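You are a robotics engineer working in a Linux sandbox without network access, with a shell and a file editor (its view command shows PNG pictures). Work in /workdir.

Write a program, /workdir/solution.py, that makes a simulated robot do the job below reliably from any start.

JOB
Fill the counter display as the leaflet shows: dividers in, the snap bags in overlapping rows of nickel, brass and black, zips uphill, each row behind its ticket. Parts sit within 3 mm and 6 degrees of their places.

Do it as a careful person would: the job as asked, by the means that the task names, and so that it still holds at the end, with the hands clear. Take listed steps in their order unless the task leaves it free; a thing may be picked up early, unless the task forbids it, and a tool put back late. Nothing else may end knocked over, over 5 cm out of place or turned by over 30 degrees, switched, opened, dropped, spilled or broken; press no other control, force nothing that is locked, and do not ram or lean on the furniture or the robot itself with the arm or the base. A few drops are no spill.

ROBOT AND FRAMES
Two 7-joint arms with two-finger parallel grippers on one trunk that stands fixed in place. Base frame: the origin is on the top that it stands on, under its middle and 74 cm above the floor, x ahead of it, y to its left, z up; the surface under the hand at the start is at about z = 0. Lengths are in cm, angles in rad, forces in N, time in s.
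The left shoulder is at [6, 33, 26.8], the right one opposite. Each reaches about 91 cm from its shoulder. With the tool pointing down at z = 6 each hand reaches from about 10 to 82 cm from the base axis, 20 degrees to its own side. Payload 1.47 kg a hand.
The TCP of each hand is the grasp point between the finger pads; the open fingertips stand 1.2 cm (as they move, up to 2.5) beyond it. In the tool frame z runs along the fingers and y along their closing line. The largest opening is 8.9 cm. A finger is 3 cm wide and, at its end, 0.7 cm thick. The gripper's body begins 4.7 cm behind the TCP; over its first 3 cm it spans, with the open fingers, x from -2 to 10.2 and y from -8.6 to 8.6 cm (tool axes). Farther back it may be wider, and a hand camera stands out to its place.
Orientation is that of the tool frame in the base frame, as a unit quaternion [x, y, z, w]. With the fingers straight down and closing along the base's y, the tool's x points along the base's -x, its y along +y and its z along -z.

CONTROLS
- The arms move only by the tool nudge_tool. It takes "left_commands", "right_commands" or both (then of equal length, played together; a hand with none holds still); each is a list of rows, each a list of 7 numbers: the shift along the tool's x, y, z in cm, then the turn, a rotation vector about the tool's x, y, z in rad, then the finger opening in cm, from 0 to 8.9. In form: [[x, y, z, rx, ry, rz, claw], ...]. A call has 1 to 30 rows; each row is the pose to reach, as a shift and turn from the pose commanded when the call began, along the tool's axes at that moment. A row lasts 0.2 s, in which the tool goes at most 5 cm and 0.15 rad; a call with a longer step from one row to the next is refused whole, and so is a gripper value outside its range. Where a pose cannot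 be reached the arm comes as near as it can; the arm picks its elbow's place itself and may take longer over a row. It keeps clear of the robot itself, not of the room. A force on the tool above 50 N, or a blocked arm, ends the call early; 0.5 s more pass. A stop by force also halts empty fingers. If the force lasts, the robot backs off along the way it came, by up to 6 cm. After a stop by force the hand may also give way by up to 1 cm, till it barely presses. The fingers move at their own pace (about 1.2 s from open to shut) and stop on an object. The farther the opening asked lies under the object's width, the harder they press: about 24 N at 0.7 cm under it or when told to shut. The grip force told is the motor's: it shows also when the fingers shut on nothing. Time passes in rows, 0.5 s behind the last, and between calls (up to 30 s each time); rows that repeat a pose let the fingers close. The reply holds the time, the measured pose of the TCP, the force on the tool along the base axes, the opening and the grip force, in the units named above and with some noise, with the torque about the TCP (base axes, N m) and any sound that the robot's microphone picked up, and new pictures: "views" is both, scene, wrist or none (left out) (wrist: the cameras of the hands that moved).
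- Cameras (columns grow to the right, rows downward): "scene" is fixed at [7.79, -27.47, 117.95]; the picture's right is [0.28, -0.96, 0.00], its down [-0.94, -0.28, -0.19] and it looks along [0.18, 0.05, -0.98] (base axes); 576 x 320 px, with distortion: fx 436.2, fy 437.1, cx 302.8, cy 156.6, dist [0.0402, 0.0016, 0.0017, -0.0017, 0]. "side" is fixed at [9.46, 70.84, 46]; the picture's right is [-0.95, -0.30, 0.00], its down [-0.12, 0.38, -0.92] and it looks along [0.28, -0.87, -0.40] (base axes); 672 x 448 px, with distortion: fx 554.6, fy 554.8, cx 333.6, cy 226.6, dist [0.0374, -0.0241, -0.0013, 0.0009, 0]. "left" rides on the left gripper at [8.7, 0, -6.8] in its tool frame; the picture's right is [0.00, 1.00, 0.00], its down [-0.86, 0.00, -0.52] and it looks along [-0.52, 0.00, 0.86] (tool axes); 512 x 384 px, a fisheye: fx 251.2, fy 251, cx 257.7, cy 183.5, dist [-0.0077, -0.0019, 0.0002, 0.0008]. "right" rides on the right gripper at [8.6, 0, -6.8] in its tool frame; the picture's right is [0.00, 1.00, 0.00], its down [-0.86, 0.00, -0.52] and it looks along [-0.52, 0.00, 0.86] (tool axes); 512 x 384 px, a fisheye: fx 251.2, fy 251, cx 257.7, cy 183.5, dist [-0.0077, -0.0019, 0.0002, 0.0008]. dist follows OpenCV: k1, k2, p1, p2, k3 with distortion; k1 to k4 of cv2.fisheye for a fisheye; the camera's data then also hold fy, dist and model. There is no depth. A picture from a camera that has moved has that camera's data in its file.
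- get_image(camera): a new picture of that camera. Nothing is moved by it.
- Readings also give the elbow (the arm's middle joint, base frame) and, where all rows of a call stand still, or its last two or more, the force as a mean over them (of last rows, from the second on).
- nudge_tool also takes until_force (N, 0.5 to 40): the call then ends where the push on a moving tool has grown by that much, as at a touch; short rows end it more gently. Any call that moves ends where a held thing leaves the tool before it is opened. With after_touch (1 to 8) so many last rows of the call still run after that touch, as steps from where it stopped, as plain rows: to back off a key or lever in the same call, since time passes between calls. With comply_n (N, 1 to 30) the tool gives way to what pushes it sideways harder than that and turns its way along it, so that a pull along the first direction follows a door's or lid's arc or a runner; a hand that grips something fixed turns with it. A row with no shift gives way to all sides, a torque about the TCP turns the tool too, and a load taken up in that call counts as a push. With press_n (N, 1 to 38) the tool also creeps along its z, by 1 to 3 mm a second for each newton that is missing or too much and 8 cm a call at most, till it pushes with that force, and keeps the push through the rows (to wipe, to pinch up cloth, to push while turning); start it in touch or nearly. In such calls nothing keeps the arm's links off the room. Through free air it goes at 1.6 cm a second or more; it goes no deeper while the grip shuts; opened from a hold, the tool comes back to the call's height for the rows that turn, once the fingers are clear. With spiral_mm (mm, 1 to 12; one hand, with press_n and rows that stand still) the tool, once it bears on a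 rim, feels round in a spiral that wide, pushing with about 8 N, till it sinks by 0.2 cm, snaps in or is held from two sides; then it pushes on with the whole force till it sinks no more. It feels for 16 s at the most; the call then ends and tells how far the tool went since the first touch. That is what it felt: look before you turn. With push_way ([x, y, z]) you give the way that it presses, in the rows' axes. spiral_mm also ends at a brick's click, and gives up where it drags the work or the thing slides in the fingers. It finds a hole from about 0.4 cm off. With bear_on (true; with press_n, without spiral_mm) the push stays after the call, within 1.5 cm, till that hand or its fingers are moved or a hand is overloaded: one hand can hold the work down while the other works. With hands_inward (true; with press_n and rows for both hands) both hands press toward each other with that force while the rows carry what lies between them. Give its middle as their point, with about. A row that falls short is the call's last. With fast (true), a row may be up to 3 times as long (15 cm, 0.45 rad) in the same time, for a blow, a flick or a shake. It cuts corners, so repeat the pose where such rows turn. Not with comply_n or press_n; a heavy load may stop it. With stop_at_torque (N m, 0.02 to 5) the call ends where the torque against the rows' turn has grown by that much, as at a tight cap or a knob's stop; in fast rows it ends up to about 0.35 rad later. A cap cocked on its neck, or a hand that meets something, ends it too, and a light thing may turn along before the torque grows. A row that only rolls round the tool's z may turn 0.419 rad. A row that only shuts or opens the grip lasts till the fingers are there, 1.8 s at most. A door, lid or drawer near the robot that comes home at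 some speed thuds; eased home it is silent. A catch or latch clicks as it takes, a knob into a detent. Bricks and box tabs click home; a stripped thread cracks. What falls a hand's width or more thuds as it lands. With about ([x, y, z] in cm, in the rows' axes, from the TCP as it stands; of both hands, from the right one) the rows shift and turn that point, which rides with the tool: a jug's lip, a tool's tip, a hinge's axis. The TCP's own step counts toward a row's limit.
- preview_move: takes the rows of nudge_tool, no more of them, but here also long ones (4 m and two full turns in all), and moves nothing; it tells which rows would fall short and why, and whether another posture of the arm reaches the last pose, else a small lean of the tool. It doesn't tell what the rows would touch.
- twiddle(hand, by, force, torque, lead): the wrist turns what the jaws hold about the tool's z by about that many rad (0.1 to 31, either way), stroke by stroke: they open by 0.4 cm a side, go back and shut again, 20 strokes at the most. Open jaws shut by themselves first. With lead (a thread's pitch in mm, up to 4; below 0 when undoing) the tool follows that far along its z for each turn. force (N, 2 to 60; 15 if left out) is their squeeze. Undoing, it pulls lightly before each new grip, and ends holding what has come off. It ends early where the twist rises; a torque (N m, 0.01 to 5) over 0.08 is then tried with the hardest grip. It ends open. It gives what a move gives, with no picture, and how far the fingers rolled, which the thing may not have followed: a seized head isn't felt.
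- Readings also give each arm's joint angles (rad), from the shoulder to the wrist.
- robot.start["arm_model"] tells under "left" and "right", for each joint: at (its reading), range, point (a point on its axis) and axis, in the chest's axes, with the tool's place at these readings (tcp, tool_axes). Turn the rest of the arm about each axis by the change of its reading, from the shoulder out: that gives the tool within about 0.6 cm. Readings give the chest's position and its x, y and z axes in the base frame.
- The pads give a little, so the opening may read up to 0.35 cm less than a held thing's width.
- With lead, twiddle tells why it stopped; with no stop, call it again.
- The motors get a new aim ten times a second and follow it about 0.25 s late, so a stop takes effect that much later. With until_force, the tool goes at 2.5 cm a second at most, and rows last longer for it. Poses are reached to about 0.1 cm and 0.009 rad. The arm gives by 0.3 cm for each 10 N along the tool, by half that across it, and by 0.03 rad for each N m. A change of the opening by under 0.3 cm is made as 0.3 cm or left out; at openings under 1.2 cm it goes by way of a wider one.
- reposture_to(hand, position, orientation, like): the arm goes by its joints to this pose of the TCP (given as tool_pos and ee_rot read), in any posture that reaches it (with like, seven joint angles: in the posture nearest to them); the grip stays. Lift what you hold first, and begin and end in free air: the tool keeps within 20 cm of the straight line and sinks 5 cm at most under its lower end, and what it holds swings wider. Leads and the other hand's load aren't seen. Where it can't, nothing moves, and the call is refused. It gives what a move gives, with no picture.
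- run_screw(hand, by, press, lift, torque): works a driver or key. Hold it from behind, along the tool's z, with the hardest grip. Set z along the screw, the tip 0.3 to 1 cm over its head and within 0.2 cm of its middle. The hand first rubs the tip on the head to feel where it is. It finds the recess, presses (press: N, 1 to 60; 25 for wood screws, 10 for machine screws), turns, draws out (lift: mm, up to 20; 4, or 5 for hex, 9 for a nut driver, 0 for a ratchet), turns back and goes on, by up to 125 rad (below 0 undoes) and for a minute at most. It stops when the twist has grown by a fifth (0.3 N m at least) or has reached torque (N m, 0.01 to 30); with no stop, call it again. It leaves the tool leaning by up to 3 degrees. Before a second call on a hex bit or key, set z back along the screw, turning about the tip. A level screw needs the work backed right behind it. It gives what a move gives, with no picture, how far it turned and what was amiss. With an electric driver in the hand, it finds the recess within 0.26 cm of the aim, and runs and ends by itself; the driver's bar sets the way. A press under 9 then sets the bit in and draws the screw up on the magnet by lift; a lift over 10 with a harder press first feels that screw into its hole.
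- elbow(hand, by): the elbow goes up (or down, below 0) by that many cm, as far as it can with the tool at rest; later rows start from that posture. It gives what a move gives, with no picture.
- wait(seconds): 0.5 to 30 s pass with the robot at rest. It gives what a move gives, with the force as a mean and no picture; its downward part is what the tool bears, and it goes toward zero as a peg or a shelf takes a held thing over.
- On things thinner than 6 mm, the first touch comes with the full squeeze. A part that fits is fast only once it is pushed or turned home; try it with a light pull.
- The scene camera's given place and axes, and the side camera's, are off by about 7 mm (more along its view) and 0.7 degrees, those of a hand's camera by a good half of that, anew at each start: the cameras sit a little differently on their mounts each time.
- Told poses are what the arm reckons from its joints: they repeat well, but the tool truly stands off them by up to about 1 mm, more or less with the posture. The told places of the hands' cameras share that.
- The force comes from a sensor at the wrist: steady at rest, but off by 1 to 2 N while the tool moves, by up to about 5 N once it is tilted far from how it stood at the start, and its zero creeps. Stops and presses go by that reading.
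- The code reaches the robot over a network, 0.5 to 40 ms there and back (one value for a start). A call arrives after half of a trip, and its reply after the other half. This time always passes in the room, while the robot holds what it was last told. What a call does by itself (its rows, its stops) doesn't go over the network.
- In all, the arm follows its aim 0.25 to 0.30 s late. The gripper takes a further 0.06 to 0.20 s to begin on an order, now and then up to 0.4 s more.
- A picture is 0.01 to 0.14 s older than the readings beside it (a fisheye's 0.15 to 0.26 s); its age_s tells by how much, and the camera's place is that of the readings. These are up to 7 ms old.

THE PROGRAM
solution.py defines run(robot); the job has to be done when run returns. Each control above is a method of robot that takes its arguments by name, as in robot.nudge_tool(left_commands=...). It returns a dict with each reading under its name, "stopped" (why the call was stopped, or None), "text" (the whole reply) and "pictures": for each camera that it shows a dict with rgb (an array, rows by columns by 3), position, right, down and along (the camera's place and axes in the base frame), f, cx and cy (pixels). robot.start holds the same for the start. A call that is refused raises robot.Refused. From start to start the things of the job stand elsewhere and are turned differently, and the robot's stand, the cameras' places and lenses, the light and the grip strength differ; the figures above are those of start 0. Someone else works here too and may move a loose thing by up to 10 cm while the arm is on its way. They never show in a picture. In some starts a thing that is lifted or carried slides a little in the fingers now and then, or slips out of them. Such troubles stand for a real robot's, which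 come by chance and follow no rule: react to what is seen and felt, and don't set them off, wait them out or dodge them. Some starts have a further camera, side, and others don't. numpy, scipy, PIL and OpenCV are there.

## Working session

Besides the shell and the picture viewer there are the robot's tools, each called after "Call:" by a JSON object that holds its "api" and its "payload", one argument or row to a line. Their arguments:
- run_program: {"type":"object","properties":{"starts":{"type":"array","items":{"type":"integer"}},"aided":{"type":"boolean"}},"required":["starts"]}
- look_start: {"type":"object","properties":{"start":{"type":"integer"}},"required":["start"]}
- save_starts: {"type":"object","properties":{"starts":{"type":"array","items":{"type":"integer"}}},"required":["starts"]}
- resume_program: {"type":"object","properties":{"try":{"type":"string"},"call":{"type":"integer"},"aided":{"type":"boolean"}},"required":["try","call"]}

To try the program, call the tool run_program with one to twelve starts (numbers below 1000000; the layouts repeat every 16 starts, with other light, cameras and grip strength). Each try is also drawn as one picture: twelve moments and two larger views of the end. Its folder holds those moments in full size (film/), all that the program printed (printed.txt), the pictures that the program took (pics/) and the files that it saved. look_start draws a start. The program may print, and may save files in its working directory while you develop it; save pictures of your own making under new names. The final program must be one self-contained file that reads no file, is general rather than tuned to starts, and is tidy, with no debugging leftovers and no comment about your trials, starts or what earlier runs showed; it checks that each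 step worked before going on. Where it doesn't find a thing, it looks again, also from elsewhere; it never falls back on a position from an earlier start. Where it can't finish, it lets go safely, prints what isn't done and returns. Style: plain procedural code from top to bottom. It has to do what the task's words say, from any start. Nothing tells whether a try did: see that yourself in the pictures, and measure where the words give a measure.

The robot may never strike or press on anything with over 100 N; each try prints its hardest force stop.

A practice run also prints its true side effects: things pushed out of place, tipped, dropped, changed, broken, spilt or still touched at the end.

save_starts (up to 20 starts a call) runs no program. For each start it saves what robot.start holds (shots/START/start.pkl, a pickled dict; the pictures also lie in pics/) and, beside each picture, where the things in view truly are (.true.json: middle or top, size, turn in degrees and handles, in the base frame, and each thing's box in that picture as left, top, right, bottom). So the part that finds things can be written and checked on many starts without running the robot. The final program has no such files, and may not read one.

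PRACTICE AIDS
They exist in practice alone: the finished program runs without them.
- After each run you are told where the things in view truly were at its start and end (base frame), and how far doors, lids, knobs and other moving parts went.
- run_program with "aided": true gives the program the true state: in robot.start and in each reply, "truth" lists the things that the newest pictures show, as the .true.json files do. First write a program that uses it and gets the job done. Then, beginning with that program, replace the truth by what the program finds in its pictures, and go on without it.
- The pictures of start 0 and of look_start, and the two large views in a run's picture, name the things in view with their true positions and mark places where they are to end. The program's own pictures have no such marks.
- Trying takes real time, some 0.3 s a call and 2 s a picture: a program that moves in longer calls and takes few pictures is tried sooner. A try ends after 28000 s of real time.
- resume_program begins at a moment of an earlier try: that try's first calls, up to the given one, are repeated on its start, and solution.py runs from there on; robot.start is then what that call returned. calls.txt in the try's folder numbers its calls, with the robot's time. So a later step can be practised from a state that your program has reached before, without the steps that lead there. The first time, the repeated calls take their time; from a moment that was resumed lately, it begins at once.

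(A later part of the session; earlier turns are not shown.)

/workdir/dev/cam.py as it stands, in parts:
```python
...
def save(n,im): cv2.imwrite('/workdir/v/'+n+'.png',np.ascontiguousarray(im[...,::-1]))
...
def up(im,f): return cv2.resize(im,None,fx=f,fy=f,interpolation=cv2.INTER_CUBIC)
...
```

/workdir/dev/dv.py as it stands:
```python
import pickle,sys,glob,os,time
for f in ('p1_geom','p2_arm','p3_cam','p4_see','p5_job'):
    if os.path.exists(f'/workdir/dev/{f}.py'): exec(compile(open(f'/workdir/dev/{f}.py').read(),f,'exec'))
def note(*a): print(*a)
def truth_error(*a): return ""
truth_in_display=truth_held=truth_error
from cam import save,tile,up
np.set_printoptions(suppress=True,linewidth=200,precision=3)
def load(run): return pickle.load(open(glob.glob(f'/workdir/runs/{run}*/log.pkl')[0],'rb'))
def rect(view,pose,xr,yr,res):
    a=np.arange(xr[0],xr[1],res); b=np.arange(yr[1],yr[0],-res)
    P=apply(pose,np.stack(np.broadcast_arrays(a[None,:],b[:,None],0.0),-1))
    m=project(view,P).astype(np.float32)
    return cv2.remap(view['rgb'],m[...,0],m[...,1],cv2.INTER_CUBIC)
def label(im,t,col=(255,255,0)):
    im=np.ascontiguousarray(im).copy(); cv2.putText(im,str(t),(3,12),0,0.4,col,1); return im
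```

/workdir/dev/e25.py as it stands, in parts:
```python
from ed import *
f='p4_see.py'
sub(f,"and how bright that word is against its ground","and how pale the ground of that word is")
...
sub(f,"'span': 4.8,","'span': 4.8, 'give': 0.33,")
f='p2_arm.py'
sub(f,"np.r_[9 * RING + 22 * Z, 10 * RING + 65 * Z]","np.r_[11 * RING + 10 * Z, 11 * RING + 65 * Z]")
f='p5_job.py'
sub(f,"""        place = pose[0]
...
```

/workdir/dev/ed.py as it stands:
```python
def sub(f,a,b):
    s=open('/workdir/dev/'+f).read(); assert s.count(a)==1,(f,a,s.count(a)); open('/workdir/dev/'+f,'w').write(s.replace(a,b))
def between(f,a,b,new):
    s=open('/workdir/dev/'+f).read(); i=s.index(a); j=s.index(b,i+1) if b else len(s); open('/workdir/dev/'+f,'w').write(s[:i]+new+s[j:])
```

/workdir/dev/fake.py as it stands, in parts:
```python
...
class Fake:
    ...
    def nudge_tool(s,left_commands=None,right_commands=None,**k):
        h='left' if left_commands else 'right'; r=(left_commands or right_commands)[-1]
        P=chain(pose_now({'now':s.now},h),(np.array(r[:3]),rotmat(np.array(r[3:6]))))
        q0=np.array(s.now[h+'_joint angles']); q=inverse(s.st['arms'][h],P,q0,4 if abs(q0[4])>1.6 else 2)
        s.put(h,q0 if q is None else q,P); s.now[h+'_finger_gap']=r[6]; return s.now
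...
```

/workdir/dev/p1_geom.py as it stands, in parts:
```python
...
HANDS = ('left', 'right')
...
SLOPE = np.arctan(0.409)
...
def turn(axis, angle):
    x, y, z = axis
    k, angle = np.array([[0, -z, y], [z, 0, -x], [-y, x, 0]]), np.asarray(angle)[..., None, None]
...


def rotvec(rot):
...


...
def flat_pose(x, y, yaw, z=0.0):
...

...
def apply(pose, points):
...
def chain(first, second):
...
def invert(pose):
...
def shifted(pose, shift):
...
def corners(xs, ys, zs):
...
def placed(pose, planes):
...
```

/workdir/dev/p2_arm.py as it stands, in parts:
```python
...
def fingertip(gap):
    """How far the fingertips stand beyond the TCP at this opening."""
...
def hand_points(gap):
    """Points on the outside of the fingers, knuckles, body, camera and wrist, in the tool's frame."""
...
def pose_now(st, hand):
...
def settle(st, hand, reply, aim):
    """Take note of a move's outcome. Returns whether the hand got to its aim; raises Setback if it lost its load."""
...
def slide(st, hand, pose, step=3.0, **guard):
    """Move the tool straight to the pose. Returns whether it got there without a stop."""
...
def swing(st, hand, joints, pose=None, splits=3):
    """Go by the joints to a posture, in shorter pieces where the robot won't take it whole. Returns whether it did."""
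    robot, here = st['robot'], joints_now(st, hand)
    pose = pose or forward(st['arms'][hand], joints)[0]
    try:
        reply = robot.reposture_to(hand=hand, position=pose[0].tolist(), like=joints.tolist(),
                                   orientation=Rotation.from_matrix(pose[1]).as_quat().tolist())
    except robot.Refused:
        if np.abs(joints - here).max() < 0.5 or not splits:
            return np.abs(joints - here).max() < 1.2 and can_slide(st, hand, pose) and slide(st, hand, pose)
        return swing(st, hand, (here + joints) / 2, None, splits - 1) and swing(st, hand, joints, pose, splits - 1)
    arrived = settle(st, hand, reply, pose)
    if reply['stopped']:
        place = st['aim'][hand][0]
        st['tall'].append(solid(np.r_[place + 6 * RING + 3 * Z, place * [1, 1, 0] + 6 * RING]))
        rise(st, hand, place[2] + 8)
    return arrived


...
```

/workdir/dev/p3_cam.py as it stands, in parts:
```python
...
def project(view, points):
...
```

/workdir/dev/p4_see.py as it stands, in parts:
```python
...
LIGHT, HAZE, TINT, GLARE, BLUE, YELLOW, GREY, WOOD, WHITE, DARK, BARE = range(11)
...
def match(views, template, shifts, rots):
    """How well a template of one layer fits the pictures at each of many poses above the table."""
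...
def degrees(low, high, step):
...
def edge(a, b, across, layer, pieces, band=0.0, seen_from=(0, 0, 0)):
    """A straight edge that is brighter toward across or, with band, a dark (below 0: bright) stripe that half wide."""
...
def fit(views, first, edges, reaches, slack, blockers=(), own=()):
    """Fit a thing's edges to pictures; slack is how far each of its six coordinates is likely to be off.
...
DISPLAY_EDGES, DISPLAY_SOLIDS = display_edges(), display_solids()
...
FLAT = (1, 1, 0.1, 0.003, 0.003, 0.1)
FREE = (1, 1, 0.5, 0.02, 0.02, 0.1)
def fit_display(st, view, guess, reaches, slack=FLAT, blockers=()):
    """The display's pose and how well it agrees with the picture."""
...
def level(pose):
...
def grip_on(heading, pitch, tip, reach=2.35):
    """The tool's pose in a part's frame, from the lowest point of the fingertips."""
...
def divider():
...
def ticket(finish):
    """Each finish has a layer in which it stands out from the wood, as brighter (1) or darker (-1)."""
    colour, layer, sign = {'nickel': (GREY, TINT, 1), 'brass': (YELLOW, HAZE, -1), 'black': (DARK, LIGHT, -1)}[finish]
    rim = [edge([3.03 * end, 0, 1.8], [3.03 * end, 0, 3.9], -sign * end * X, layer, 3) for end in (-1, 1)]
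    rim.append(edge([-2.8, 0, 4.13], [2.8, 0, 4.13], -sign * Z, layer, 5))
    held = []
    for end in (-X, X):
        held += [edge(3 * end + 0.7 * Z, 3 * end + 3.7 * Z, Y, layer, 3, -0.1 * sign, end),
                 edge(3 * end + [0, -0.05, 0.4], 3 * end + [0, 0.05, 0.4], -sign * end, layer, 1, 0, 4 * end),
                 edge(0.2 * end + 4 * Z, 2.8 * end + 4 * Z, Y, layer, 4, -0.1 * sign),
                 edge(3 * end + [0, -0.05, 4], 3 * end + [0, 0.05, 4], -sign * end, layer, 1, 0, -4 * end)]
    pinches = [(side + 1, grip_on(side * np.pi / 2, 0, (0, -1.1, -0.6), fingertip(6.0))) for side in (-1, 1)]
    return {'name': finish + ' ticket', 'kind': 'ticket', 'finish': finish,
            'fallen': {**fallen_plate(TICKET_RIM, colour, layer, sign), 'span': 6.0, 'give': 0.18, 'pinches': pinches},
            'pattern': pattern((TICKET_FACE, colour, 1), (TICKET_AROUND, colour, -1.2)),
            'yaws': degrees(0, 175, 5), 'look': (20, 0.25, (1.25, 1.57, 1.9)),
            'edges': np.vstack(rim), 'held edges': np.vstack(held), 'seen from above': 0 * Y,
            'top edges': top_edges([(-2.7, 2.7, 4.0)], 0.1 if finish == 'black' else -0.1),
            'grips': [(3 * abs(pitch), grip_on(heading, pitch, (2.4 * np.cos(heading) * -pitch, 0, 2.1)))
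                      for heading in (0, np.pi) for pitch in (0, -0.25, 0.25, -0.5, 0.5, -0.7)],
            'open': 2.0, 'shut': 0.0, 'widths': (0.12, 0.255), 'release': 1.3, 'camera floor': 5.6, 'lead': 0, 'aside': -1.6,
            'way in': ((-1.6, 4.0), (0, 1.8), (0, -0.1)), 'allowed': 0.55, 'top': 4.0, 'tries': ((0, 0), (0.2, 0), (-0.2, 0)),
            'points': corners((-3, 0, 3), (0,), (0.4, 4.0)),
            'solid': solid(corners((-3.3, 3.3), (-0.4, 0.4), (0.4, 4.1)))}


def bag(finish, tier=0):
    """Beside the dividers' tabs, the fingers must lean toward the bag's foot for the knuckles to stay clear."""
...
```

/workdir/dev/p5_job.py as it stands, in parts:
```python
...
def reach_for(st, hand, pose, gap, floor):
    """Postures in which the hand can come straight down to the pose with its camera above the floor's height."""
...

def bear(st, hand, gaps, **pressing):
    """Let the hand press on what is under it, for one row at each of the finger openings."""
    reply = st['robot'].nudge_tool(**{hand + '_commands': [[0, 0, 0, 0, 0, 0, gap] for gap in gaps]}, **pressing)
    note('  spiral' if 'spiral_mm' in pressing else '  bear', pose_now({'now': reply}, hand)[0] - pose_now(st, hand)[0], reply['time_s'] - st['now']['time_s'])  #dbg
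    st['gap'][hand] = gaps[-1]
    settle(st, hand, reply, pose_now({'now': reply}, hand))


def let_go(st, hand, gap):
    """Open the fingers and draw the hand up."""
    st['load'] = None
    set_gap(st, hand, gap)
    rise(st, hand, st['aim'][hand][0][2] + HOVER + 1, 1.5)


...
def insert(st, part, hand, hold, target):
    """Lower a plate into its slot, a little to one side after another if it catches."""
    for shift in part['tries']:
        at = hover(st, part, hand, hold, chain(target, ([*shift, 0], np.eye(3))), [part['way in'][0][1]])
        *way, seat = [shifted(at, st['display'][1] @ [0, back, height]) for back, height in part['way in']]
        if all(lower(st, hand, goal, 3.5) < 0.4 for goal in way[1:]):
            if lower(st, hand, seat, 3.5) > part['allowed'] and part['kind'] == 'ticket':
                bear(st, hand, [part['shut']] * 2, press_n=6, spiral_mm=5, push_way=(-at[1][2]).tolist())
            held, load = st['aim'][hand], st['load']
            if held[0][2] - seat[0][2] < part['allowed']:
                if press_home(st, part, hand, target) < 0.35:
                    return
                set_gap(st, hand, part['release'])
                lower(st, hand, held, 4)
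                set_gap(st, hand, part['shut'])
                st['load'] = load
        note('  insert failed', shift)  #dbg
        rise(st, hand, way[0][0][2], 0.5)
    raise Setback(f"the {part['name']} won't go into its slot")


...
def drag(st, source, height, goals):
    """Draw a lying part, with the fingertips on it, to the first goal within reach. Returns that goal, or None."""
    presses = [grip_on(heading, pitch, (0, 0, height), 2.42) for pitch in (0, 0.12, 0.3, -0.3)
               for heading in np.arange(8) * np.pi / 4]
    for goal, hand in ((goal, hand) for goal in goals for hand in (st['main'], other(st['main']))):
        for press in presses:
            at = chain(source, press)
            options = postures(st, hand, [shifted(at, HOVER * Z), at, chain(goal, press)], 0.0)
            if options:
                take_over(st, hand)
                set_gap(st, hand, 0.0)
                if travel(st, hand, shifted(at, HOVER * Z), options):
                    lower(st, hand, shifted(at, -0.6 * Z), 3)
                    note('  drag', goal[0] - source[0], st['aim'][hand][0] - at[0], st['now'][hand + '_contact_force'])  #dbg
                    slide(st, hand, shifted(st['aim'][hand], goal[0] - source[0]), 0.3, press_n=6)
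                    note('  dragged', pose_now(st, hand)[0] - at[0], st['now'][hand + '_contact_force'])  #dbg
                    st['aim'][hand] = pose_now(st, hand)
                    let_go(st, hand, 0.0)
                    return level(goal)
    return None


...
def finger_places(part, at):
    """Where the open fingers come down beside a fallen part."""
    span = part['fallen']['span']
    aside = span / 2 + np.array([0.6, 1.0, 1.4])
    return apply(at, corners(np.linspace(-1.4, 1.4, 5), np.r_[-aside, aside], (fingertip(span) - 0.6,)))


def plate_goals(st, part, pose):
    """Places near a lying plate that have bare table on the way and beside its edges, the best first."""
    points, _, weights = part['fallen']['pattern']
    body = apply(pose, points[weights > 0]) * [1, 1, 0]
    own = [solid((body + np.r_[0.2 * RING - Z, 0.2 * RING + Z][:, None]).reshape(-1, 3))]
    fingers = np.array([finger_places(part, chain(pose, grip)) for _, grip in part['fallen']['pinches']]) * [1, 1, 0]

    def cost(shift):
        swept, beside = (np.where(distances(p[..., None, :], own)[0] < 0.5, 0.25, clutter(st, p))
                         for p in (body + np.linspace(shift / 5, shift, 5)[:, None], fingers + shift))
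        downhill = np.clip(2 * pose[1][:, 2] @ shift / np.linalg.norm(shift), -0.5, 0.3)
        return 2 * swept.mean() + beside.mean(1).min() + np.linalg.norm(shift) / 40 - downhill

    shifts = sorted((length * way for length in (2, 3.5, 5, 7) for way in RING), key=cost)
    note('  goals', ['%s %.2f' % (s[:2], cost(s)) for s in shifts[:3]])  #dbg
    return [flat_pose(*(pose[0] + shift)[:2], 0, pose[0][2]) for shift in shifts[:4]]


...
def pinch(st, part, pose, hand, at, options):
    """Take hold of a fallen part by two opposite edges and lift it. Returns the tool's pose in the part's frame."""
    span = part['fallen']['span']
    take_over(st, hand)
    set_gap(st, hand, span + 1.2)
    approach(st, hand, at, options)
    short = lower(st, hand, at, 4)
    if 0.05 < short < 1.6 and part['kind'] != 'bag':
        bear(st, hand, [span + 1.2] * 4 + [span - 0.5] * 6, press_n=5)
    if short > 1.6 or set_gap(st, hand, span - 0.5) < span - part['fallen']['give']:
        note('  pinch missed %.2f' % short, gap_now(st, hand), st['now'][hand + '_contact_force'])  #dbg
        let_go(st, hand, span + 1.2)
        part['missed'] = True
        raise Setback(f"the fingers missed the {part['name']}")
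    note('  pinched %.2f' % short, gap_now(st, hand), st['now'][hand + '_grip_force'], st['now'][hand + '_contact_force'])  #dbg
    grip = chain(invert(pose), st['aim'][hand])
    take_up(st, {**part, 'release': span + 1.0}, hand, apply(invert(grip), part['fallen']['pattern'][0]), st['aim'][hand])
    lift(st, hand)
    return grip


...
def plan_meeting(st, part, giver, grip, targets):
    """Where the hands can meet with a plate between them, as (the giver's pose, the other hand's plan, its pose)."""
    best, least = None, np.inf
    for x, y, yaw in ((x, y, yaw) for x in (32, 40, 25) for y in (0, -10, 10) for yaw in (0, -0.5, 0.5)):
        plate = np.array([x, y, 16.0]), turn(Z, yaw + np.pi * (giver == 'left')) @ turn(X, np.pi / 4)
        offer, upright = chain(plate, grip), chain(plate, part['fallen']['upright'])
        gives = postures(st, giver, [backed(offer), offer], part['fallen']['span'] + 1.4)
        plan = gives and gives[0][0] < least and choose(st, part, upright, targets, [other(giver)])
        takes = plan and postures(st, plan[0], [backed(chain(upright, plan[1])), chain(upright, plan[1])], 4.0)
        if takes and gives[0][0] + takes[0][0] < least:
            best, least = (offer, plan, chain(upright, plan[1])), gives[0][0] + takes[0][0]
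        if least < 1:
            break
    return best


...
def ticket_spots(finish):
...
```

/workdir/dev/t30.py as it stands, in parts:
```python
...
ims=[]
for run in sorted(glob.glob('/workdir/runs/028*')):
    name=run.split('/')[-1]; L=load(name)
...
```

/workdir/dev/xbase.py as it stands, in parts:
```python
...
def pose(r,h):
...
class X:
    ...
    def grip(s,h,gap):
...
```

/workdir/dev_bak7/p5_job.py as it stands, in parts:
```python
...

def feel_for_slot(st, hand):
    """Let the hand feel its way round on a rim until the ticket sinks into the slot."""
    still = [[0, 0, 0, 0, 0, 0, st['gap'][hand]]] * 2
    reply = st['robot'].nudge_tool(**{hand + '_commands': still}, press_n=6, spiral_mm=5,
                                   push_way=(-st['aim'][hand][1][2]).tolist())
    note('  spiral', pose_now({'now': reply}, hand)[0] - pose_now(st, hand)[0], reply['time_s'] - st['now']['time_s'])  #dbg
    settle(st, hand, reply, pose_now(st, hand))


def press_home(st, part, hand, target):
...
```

```bash
cd /workdir; cp -r dev dev_bak8; cat > dev/e26.py <<'E'
from ed import *
sub('p2_arm.py', "    if reply['stopped']:\n        place", "    if reply['stopped'] and 'left the tool' not in reply['stopped']:\n        place")
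sub('p4_see.py', "    pinches = [(side + 1, grip_on(side * np.pi / 2, 0, (0, -1.1, -0.6), fingertip(6.0))) for side in (-1, 1)]\n",
 "    pinches = [(8 * (0.7 - lean), grip_on(-np.pi / 2, -lean, (0, -1.1 + 1.5 * np.cos(lean), -0.6), fingertip(6.0)))\n               for lean in (0.7, 0.5)]\n")
sub('p4_see.py', '''    """Each finish has a layer in which it stands out from the wood, as brighter (1) or darker (-1)."""''',
 '''    """Each finish has a layer in which it stands out from the wood, as brighter (1) or darker (-1).

    A ticket that lies flat is so thin that only the corners of leaning fingers get hold of it."""''')
sub('p5_job.py', """    if 0.05 < short < 1.6 and part['kind'] != 'bag':
        bear(st, hand, [span + 1.2] * 4 + [span - 0.5] * 6, press_n=5)
""", "")
between('p5_job.py', "def bear(", "def let_go(", '''def feel_for_slot(st, hand):
    """Press the load down in a small spiral till it sinks in."""
    reply = st['robot'].nudge_tool(**{hand + '_commands': [[0, 0, 0, 0, 0, 0, st['gap'][hand]]] * 2},
                                   press_n=6, spiral_mm=5, push_way=(-st['aim'][hand][1][2]).tolist())
    note('  spiral', pose_now({'now': reply}, hand)[0] - pose_now(st, hand)[0], reply['time_s'] - st['now']['time_s'])  #dbg
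    settle(st, hand, reply, pose_now({'now': reply}, hand))


''')
sub('p5_job.py', "bear(st, hand, [part['shut']] * 2, press_n=6, spiral_mm=5, push_way=(-at[1][2]).tolist())", "feel_for_slot(st, hand)")
sub('p5_job.py', "slide(st, hand, shifted(st['aim'][hand], goal[0] - source[0]), 0.3, press_n=6)",
    "slide(st, hand, chain(goal, chain(invert(source), st['aim'][hand])), 0.3, press_n=6)")
sub('p5_job.py', """    return apply(at, corners(np.linspace(-1.4, 1.4, 5), np.r_[-aside, aside], (fingertip(span) - 0.6,)))""",
 """    points = apply(at, corners(np.linspace(-1.4, 1.4, 5), np.r_[-aside, aside], (fingertip(span) - 0.6,)))
    return points - (points[:, 2:] - points[:, 2].min()) * Z""")
sub('p5_job.py', """    return [flat_pose(*(pose[0] + shift)[:2], 0, pose[0][2]) for shift in shifts[:4]]""",
 """    return [flat_pose(*(pose[0] + shift)[:2], 0 if reachable else 0.8, pose[0][2]) for shift in shifts[:4]]""")
sub('p5_job.py', """    fingers = np.array([finger_places(part, chain(pose, grip)) for _, grip in part['fallen']['pinches']]) * [1, 1, 0]
""", """    grips = [chain(pose, grip) for _, grip in part['fallen']['pinches']]
    fingers = np.array([finger_places(part, at) for at in grips]) * [1, 1, 0]
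    reachable = pose[1][2, 2] < 0.95 or any(reach_for(st, st['main'], at, 7.4, 5.6) for at in grips)
""")
sub('p5_job.py', '''"""Places near a lying plate that have bare table on the way and beside its edges, the best first."""''',
 '''"""Places near a lying plate with bare table on the way and beside its edges, the best first; with a turn, if need be."""''')
sub('p5_job.py', """        plate = np.array([x, y, 16.0]), turn(Z, yaw + np.pi * (giver == 'left')) @ turn(X, np.pi / 4)
""", """        plate = np.array([x, y, 16.0]), turn(Z, yaw + np.pi * (giver == 'left')) @ turn(X, np.pi / 4 - grip[1][1, 2] / 3)
""")
E
cd dev; python3 e26.py && cat > t51.py <<'E'
from dv import *
import pickle
st=pickle.load(open('/workdir/runs/035_start116/st.pkl','rb'))
st['refused']=[]; st['hands']=HANDS
part=ticket('black'); part['failures']=0
for _,g in part['fallen']['pinches']:
    P=apply(g,hand_points(6.0)); print(g[1][:,2], P[np.argsort(P[:,2])[:3]], apply(g,[10.2,0,-5.9]))
    for giver in HANDS:
        t=time.time(); m=plan_meeting(st,part,giver,g,ticket_spots('black')); print(giver, m and (m[0][0],m[0][1][:,2],m[2][0],m[2][1][:,2]), time.time()-t)
E
python3 t51.py
```

```text
[-0.     0.644 -0.765] [[-3.75  -1.1   -0.6  ]
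 [ 3.75  -1.1   -0.6  ]
 [-3.75   0.047  0.366]] [-0.     2.707 13.041]
left (array([32.   , -7.854, 16.949]), array([-0.   , -0.955, -0.296]), array([ 32.   , -11.91 ,  17.226]), array([ 0.   ,  0.842, -0.54 ])) 0.43204498291015625
right (array([32.   , -2.146, 16.949]), array([-0.   ,  0.955, -0.296]), array([32.   ,  1.91 , 17.226]), array([ 0.   , -0.842, -0.54 ])) 0.05197620391845703
[-0.     0.479 -0.878] [[-3.75  -1.1   -0.6  ]
 [ 3.75  -1.1   -0.6  ]
 [-3.75   0.216  0.119]] [-0.     5.342 12.013]
left (array([32.   ,  1.772, 17.119]), array([-0.   , -0.903, -0.431]), array([32.   , -1.84 , 17.329]), array([ 0.   ,  0.811, -0.586])) 0.06380200386047363
right (array([32.   , -1.772, 17.119]), array([-0.   ,  0.903, -0.431]), array([32.   ,  1.84 , 17.329]), array([ 0.   , -0.811, -0.586])) 0.04861640930175781
```

```bash
cd /workdir; cat dev/rep.sh; grep -n -B14 -A26 "display 0.71" runs/031_start103/notes.txt | sed -E 's/ +/ /g' | grep -v route | cut -c1-170; echo; grep -B22 -A12 "in the way" runs/031_start104/notes.txt | sed -E 's/ +/ /g' | grep -v route | cut -c1-170
```

```text
#!/bin/bash
# short report of runs
for d in /workdir/runs/$1*; do echo "== $d"; grep -E "SETBACK|SLIP|after |insert failed|TEXT|STOP reposture|calibrated|spiral|drag |relay|stray" $d/notes.txt | cut -c1-${2:-170}; echo "refused: $(grep -c REFUSED $d/notes.txt)"; done
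55-[23|171] lower short -0.01 [-0.1, -0.3, 0.2]
56-[24|175] display 1.00 [ 31.66 -18.42 0.01] -83.24
57-[24|175] misfit 0.52 [0.00 0.60 0.00] [-0.00 0.00 2.00] TRUE [-0.03 6.55 3.20] yaw -1 tilt 22
58-[24|175] guesses black bag ['0.89 (19,8)', '0.86 (34,15)', '0.83 (23,-50)', '0.66 (38,8)', '0.62 (12,-48)']
59-[25|179] pile 0.76 [18.71 7.84 0.00] err [-0.02 -0.89] 0.0
60-[25|179] flap 0.005 0.062 shine 0.45
61-[25|179] black bag at [18.71 7.84 0.00] plan ('right', array([ 0.00, -0.19, -0.98]), array([1.19, 0.10, 0.00, 2.30, 0.24, 0.82, 1.03]))
63-[26|187] pile 0.58 [18.81 7.88 0.00] err [-0.07 -0.79] -1.0
64-[26|194] gripped 4.73 23.5 [-0.2, -0.9, 3.0]
66-[26|198] REFUSED reposture_to it found no way there; nothing moved [1.13 0.06 0.05 2.28 0.23 0.88 1.05] [ 1.55 0.25 -1.26 2.28 -2.10 -0.60 2.12] [41.03 -6.60 14.37]
67-[26|200] REFUSED reposture_to it found no way there; nothing moved [ 1.31 0.15 -0.57 2.28 -0.94 0.14 1.58] [ 1.55 0.25 -1.26 2.28 -2.10 -0.60 2.12] [41.03 -6.60 14.37]
68-[26|202] REFUSED reposture_to it found no way there; nothing moved [ 1.36 0.17 -0.83 2.31 -1.44 -0.20 1.76] [ 1.55 0.25 -1.26 2.28 -2.10 -0.60 2.12] [41.03 -6.60 14.37
69:[27|206] display 0.71 [ 31.35 -17.72 -0.34] -83.14
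70-[27|210] lower short 0.66 [-0.2, -0.2, -0.6]
71-[27|211] lower short 0.63 [-0.7, -0.3, 0.6]
72-[28|215] display 0.98 [ 31.50 -18.32 0.08] -83.06
73-[28|215] misfit 0.45 [-1.05 -0.15 0.00] [ 0.00 0.00 -3.00] TRUE [7.63 6.42 3.20] yaw -1 tilt 22
75-[29|220] stray? ['0.97 (38,-25)', '0.18 (49,-23)', '0.21 (47,-28)']
76-[31|227] stray level 0.91 [ 38.18 -25.35 3.00] 100.0
77-[31|239] pinch missed 0.0 4.32
78-[31|242] SETBACK the fingers missed the black bag
79-[32|245] stray? ['0.97 (38,-25)', '0.20 (47,-15)', '0.18 (48,-31)']
80-[34|252] stray level 0.97 [ 38.19 -25.22 3.00] 97.0
81-[34|261] pinch missed 0.0 4.32
82-[34|264] SETBACK the fingers missed the black bag
83-[35|267] stray? ['0.97 (38,-25)', '0.21 (47,-16)', '0.17 (48,-32)', '0.20 (47,-21)']
84-[37|274] stray level 0.96 [ 38.09 -25.20 3.00] 97.0
85-[37|281] pinch missed 0.0 4.32
86-[37|284] SETBACK the fingers missed the black bag
87-[37|284] GAVE UP no black bag can be found and brought to its place

[34|249] guesses nickel bag ['0.93 (18,-57)', '0.93 (40,8)', '0.58 (25,10)', '0.52 (43,19)']
[35|254] pile 0.70 [ 17.62 -57.16 0.00] err [-0.03 -0.98] 0.0
[35|254] flap 0.009 0.025 shine 1.08
[35|254] nickel bag at [ 17.62 -57.16 0.00] plan ('right', array([-0.00, -0.19, -0.98]), array([-1.00, -0.42, 0.00, 2.83, -0.23, 0.83, 2.22]))
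[36|265] pile 0.66 [ 17.52 -57.16 0.00] err [-0.03 -1.08] -1.0
[36|271] gripped 4.77 16.8 [0.5, 0.7, 1.0]
[37|278] display 1.00 [ 36.73 -20.86 0.05] -91.41
[38|287] display 0.95 [ 36.73 -20.88 0.04] -91.43
[38|287] misfit 0.49 [-0.30 0.50 0.00] [-0.00 0.00 1.00] TRUE [-8.42 0.69 3.20] yaw 0 tilt 22
[38|287] guesses brass bag ['0.96 (17,-30)', '0.80 (13,18)', '0.45 (44,26)', '0.44 (30,27)']
[39|292] pile 0.68 [ 16.83 -30.55 0.00] err [-0.14 -0.98] 0.5
[39|292] flap -0.015 0.073 shine 0.88
[39|292] brass bag at [ 16.83 -30.55 0.00] plan ('right', array([ 0.00, -0.19, -0.98]), array([ 1.61, -0.82, -1.03, 2.87, 2.50, -1.04, -1.92]))
[40|300] pile 0.48 [ 16.88 -30.65 0.00] err [-0.04 -0.93] -2.5
[40|305] gripped 4.77 16.8 [0.1, -0.7, 1.8]
[40|311] REFUSED reposture_to it found no way there; nothing moved [ 0.53 -0.40 0.20 2.50 2.49 -0.97 -2.02] [-0.96 0.29 1.63 2.36 2.50 -0.74 -1.99] [ 36.66 -20.84 12.51]
[41|316] display 1.00 [ 36.74 -20.85 0.05] -91.3
[41|319] lower short 1.63 [0.4, 0.1, -0.1]
[41|320] lower short 1.55 [0.8, -0.1, -0.4]
[41|320] SETBACK something is in the way of the brass bag
[41|327] lower short 6.99 [2.6, -0.1, -1.7]
[41|329] lower short 6.61 [1.4, -0.1, -0.7]
[41|330] lower short 6.28 [1.2, 0.7, -1.2]
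[41|332] lower short 6.00 [0.6, -0.5, -0.6]
[42|342] pile 0.65 [ 18.66 -30.86 0.00] err [-0.06 -0.95] 3.5
[42|342] flap -0.003 0.074 shine 1.01
[42|342] brass bag at [ 18.66 -30.86 0.00] plan ('right', array([ 0.00, -0.19, -0.98]), array([ 1.60, -0.76, -1.10, 2.80, 2.50, -1.02, -2.00]))
[43|349] pile 0.49 [ 18.61 -30.86 0.00] err [-0.06 -1.00] 0.5
[43|355] gripped 4.77 15.9 [0.0, 0.5, 0.2]
```

```bash
cd /workdir; cat runs/02[7-8]*/notes.txt runs/031*/notes.txt | grep -E "^\[[0-9|]*\] +display" | awk '{print $3}' | sort | uniq -c | tr '\n' ';'; echo; cat runs/02[7-8]*/notes.txt runs/031*/notes.txt | grep misfit | sed -E 's/[][]/ /g' | awk '{printf "%s %s %s | %s | T %s %s %s\n",$3,$4,$5,$9,$11,$12,$15}' > /tmp/mis.txt; python3 - <<'E'
import numpy as np
R=[]
for l in open('/tmp/mis.txt'):
    p=l.replace('|','').replace('T','').split()
    try: R.append([float(x) for x in p])
    except: pass
R=np.array([r for r in R if len(r)==7]); lane=np.round(R[:,4]/8.26)*8.26
print(len(R)); e=R[:,1]-(R[:,4]-lane)
np.set_printoptions(precision=2,suppress=True,linewidth=200)
print('score',np.percentile(R[:,0],[0,1,5,50]));print('true x',np.percentile(R[:,4]-lane,[0,1,5,50,95,99,100])); print('meas x',np.percentile(R[:,1],[0,1,5,50,95,99,100])); print('err x',np.percentile(e,[0,1,5,50,95,99,100]))
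print('meas y',np.percentile(R[:,2],[0,1,5,50,95,99,100])); print('yaw meas',np.percentile(R[:,3],[0,1,5,50,95,99,100]),'true',np.percentile(R[:,6],[0,1,5,50,95,99,100]))
for L in (-8.26,0,8.26): print(L, e[lane==L].mean(), e[lane==L].std())
E
```

```text
      1 0.48;      1 0.63;      1 0.66;      1 0.68;      2 0.71;      1 0.76;      1 0.77;      1 0.78;      2 0.81;      4 0.82;      3 0.83;      6 0.84;      5 0.85;      9 0.86;      9 0.87;      7 0.88;      9 0.89;     15 0.90;     16 0.91;     23 0.92;     21 0.93;     11 0.94;     26 0.95;     38 0.96;     54 0.97;     41 0.98;     15 0.99;    464 1.00;
311
score [0.   0.   0.43 0.54]
true x [-4.13 -4.12 -4.09 -0.02  0.17  4.1   4.12]
meas x [-1.05 -0.35 -0.3   0.    0.3   0.35  0.45]
err x [-4.2  -4.17 -0.34  0.02  4.06  4.15  4.18]
meas y [-0.3  -0.24 -0.15  0.35  0.7   0.7   0.9 ]
yaw meas [-10.  -6.  -3.   1.   3.   5.   7.] true [-180.  -180.    -1.5    0.     1.   180.   180. ]
-8.26 0.04361702127659587 0.19965316236461433
0 0.15252032520325207 2.0572460056190813
8.26 0.15244680851063816 0.7467271656613431
```

```bash
cd /workdir; grep -n -E " (31[4-9]|32[0-9])\.[0-9] s" runs/031_start104/calls.txt | cut -c1-100; cat > dev/t52.py <<'E'
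from dv import *
L=load('031_start103'); st=pickle.load(open('/workdir/runs/031_start103/st.pkl','rb'))
ims=[]
for i in (27,28):
    v=L[i]['view']; im=v['rgb'].copy()
    D=[t for t in L[i]['truth'] if t['name']=='counter display']; print(i,D[0]['centre'],D[0]['yaw'],L[i]['display'][0],L[i]['told_tool'][0])
    ims.append(im)
L=load('031_start104'); ims.append(L[41]['view']['rgb']); print(L[41]['joints'],L[41]['told_tool'][0]); ims.append(L[40]['view']['rgb'])
save('a',np.vstack([np.hstack(ims[:2]),np.hstack(ims[2:])]))
E
cd dev; python3 t52.py
```

```text
238:238 314.6 s reposture_to
239:239 314.6 s preview_move
240:240 315.7 s wait
241:241 315.7 s get_image
242:242 316.9 s nudge_tool
243:243 319.0 s nudge_tool
244:244 320.0 s nudge_tool
245:245 321.0 s nudge_tool
246:246 322.4 s reposture_to
247:247 326.1 s reposture_to
248:248 327.4 s nudge_tool
249:249 329.4 s nudge_tool
27 [31.6, -18.4, 2.3] -84.0 [ 31.654 -18.411   0.027] [ 38.36 -25.94  12.46]
28 [31.6, -18.4, 2.3] -84.0 [ 31.346 -17.718  -0.343] [ 38.06 -25.23  13.79]
[-0.96   0.279  1.623  2.36   2.519 -0.731 -2.018] [ 36.7  -20.83  12.5 ]
```

View /workdir/v/a.png

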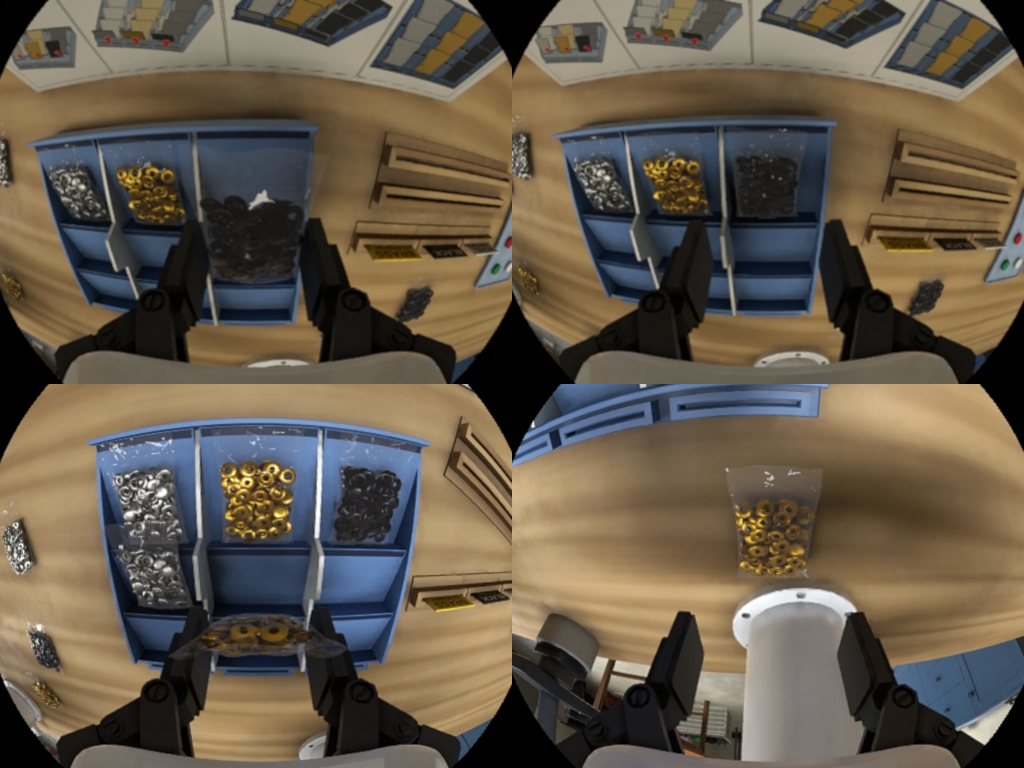

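```bash
cd /workdir; cat > dev/t52.py <<'E'
from dv import *
L=load('031_start103'); st=pickle.load(open('/workdir/runs/031_start103/st.pkl','rb'))
v=dict(L[27]['view']); v.pop('layers',None); v.pop('open',None)
st['done']=[(divider() if p['kind']=='divider' else bag(p['finish']),s) for p,s in st['done'][:4]]
D=L[27]['display']; part=bag('black',2)
hold=invert(part['grips'][0][1]); 
for g in part['grips'][:1]+part['grips'][3:4]:
    load_=placed(chain(v['tool'],invert(g[1])),part['solid'])
    for r in ((7,4,2),(12,7,4,2),(2,2)):
        p,s=fit_display(st,v,level(D),r,FLAT,[load_]); print(r,p[0],np.degrees(rotvec(D[1].T@p[1])),s)
    p,s=fit_display(st,v,level(D),(12,12,4,2),FREE,[load_]); print('free',p[0],np.degrees(rotvec(D[1].T@p[1])),s)
im=up(v['rgb'],2) if False else cv2.resize(v['rgb'],None,fx=2,fy=2,interpolation=cv2.INTER_CUBIC)
for e in DISPLAY_EDGES:
    a,b=project(v,apply(level(D),[e[:3],e[3:6]]))*2+0.5
    cv2.line(im,tuple(a.round().astype(int)),tuple(b.round().astype(int)),(255,0,0),1)
save('a',im[150:700,0:750])
print(L[27]['joints'],L[28]['joints'])
E
cd dev; python3 t52.py; grep -n -E " (19[5-9]|20[0-9])\.[0-9] s" ../runs/031_start103/calls.txt | cut -c1-100; ls ../runs/031_start103/pics | head -3
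```

```text
(7, 4, 2) [ 31.437 -18.106  -0.054] [-0.129 -0.106  0.086] 0.7037037037037037
(12, 7, 4, 2) [ 31.438 -18.107  -0.055] [-0.129 -0.106  0.082] 0.7037037037037037
(2, 2) [ 31.472 -18.273   0.069] [-0.154 -0.036  0.098] 1.0
free [ 31.308 -17.368  -0.004] [-0.578 -3.795  0.664] 0.9230769230769231
(7, 4, 2) [ 31.346 -17.718  -0.343] [-0.112 -0.25   0.094] 0.7142857142857143
(12, 7, 4, 2) [ 31.335 -17.617  -0.432] [-0.015 -0.277  0.06 ] 0.7333333333333333
(2, 2) [ 31.472 -18.273   0.069] [-0.154 -0.036  0.098] 1.0
free [ 31.332 -17.489   0.011] [-0.522 -3.338  0.594] 0.7931034482758621
[ 1.66   0.449 -1.728  2.388 -2.412 -0.756  2.461] [ 1.724  0.49  -1.794  2.379 -2.4   -0.812  2.461]
149:149 195.2 s nudge_tool
150:150 197.1 s nudge_tool
151:151 197.9 s nudge_tool
152:152 200.1 s reposture_to
153:153 201.5 s reposture_to
154:154 202.6 s reposture_to
155:155 203.7 s reposture_to
156:156 205.2 s reposture_to
157:157 205.2 s preview_move
158:158 206.2 s wait
159:159 206.2 s get_image
160:160 207.4 s nudge_tool
000_left.json
000_left.png
000_right.json
```

View /workdir/v/a.png

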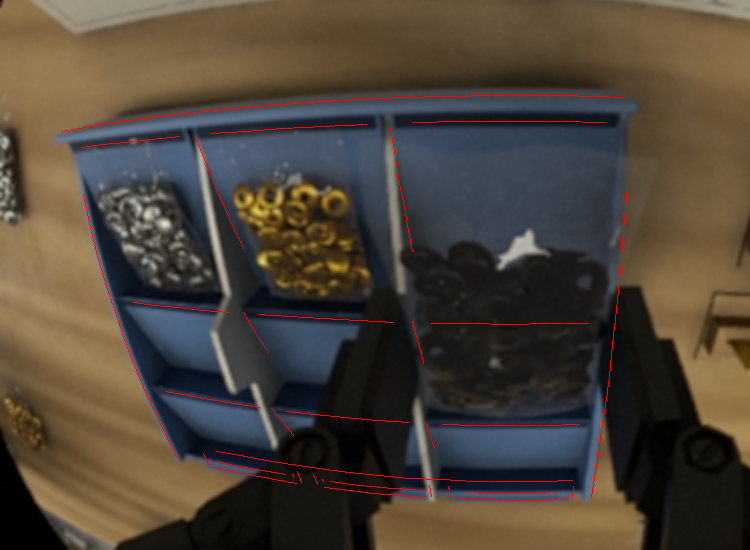

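```bash
cd /workdir; cat > dev/t53.py <<'E'
from dv import *
import re
DIV=np.vstack([edge([3 * end, 0.15 * side, 3.2], [9.7 * end, 0.15 * side, 3.2], -side * Y, LIGHT, 4, 0, -side*Y) for end in (-1, 1) for side in (-1, 1)])
def moved(pose,e):
    return np.c_[apply(pose,e[:,:3]),apply(pose,e[:,3:6]),e[:,6:9]@pose[1].T,e[:,9:12]@pose[1].T,e[:,12:]]
R=[]
for d in sorted(glob.glob('/workdir/runs/028*')+glob.glob('/workdir/runs/031*'))[int(sys.argv[1])::2]:
    L=pickle.load(open(d+'/log.pkl','rb')); st=pickle.load(open(d+'/st.pkl','rb'))
    done=[(divider() if p['kind']=='divider' else bag(p['finish']) if p['kind']=='bag' else ticket(p['finish']),s) for p,s in st['done']]
    n=0
    for line in open(d+'/notes.txt'):
        m=re.match(r'\[(\d+)\|\d+\] +(display|misfit|seated)',line)
        if not m: continue
        if m[2]!='display': n+=1; continue
        if not 2<=n<11: continue
        e=L[int(m[1])]; v=dict(e['view']); T=[t for t in e['truth'] if t['name']=='counter display']
        if not T: continue
        D=level(e['display']); held=4.3<v['gap']<5.1
        bl=[]
        if held:
            g=min(bag('black')['grips'],key=lambda g:np.linalg.norm(rotvec((D[1]@turn(X,SLOPE)@g[1][1]).T@v['tool'][1])))[1]
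            bl=[placed(chain(v['tool'],invert(g)),bag('black')['solid'])]
        own=DISPLAY_SOLIDS+[placed(s,p['solid']) for p,s in done[:n]]
        own2=DISPLAY_SOLIDS+[placed(s,p['solid']) for p,s in done[2:n]]+[placed(shifted(s,-0.45*Z),p['solid']) for p,s in done[:2]]
        E2=np.vstack([DISPLAY_EDGES]+[moved(s,DIV) for p,s in done[:2]])
        row=[held]
        for E,o in ((DISPLAY_EDGES,own),(E2,own2)):
            for r in ((7,4,2),(3,2)):
                p,s,c=fit([v],D,E,r,FLAT,[*st['stand'],*bl],o)
                row+=[*((p[0]-T[0]['centre'])@D[1])[:2],s,c]
        R.append(row+[int(d.split('start')[1]),int(m[1])])
np.save('/tmp/r%s.npy'%sys.argv[1],np.array(R,float))
E
cd dev; time (python3 t53.py 0 & python3 t53.py 1; wait); cat > t54.py <<'E'
import numpy as np
np.set_printoptions(precision=2,suppress=True,linewidth=200)
R=np.r_[np.load('/tmp/r0.npy'),np.load('/tmp/r1.npy')]; print(len(R))
for k,n in enumerate(('wide','narrow','div wide','div narrow')):
    x,y,s,c=R[:,1+4*k:5+4*k].T
    print(n,'x',np.percentile(abs(x),[50,90,99,100]),'y',np.percentile(abs(y),[50,90,99,100]),'share',np.percentile(s,[0,1,5,50]),'n',np.percentile(c,[0,5,50]))
bad=np.abs(R[:,[1,2,5,6,9,10,13,14]]).max(1)>0.24
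print(R[bad])
E
python3 t54.py
```

```text
399
wide x [0.05 0.14 0.21 0.71] y [0.05 0.15 0.21 0.25] share [0.66 0.78 0.85 1.  ] n [19.  27.9 49. ]
narrow x [0.05 0.13 0.2  0.85] y [0.05 0.15 0.21 0.25] share [0.67 0.78 0.86 1.  ] n [24.  27.9 49. ]
div wide x [0.05 0.13 0.21 0.71] y [0.05 0.15 0.21 0.25] share [0.66 0.77 0.85 1.  ] n [19.  28.9 50. ]
div narrow x [0.05 0.13 0.2  0.85] y [0.05 0.14 0.21 0.25] share [0.66 0.77 0.85 1.  ] n [24. 28. 50.]
[[  1.     0.01   0.25   0.97  58.     0.01   0.25   0.97  58.     0.     0.25   1.    62.     0.     0.25   1.    62.    54.    49.  ]
 [  1.    -0.33  -0.03   0.66  19.    -0.12  -0.01   1.    27.    -0.33  -0.03   0.66  19.    -0.12  -0.01   1.    27.   106.    30.  ]
 [  1.    -0.15   0.25   1.    30.    -0.15   0.25   1.    30.    -0.14   0.25   1.    32.    -0.15   0.25   1.    32.   111.    53.  ]
 [  1.    -0.71  -0.17   0.71  20.    -0.14  -0.11   1.    26.    -0.71  -0.17   0.71  20.    -0.14  -0.11   1.    26.   103.    27.  ]
 [  0.    -0.09  -0.09   0.98  42.    -0.85  -0.1    0.67  33.    -0.1   -0.08   0.98  43.    -0.85  -0.1    0.66  33.   103.    28.  ]]
real	0m50.801s
user	1m27.381s
sys	0m1.361s
```

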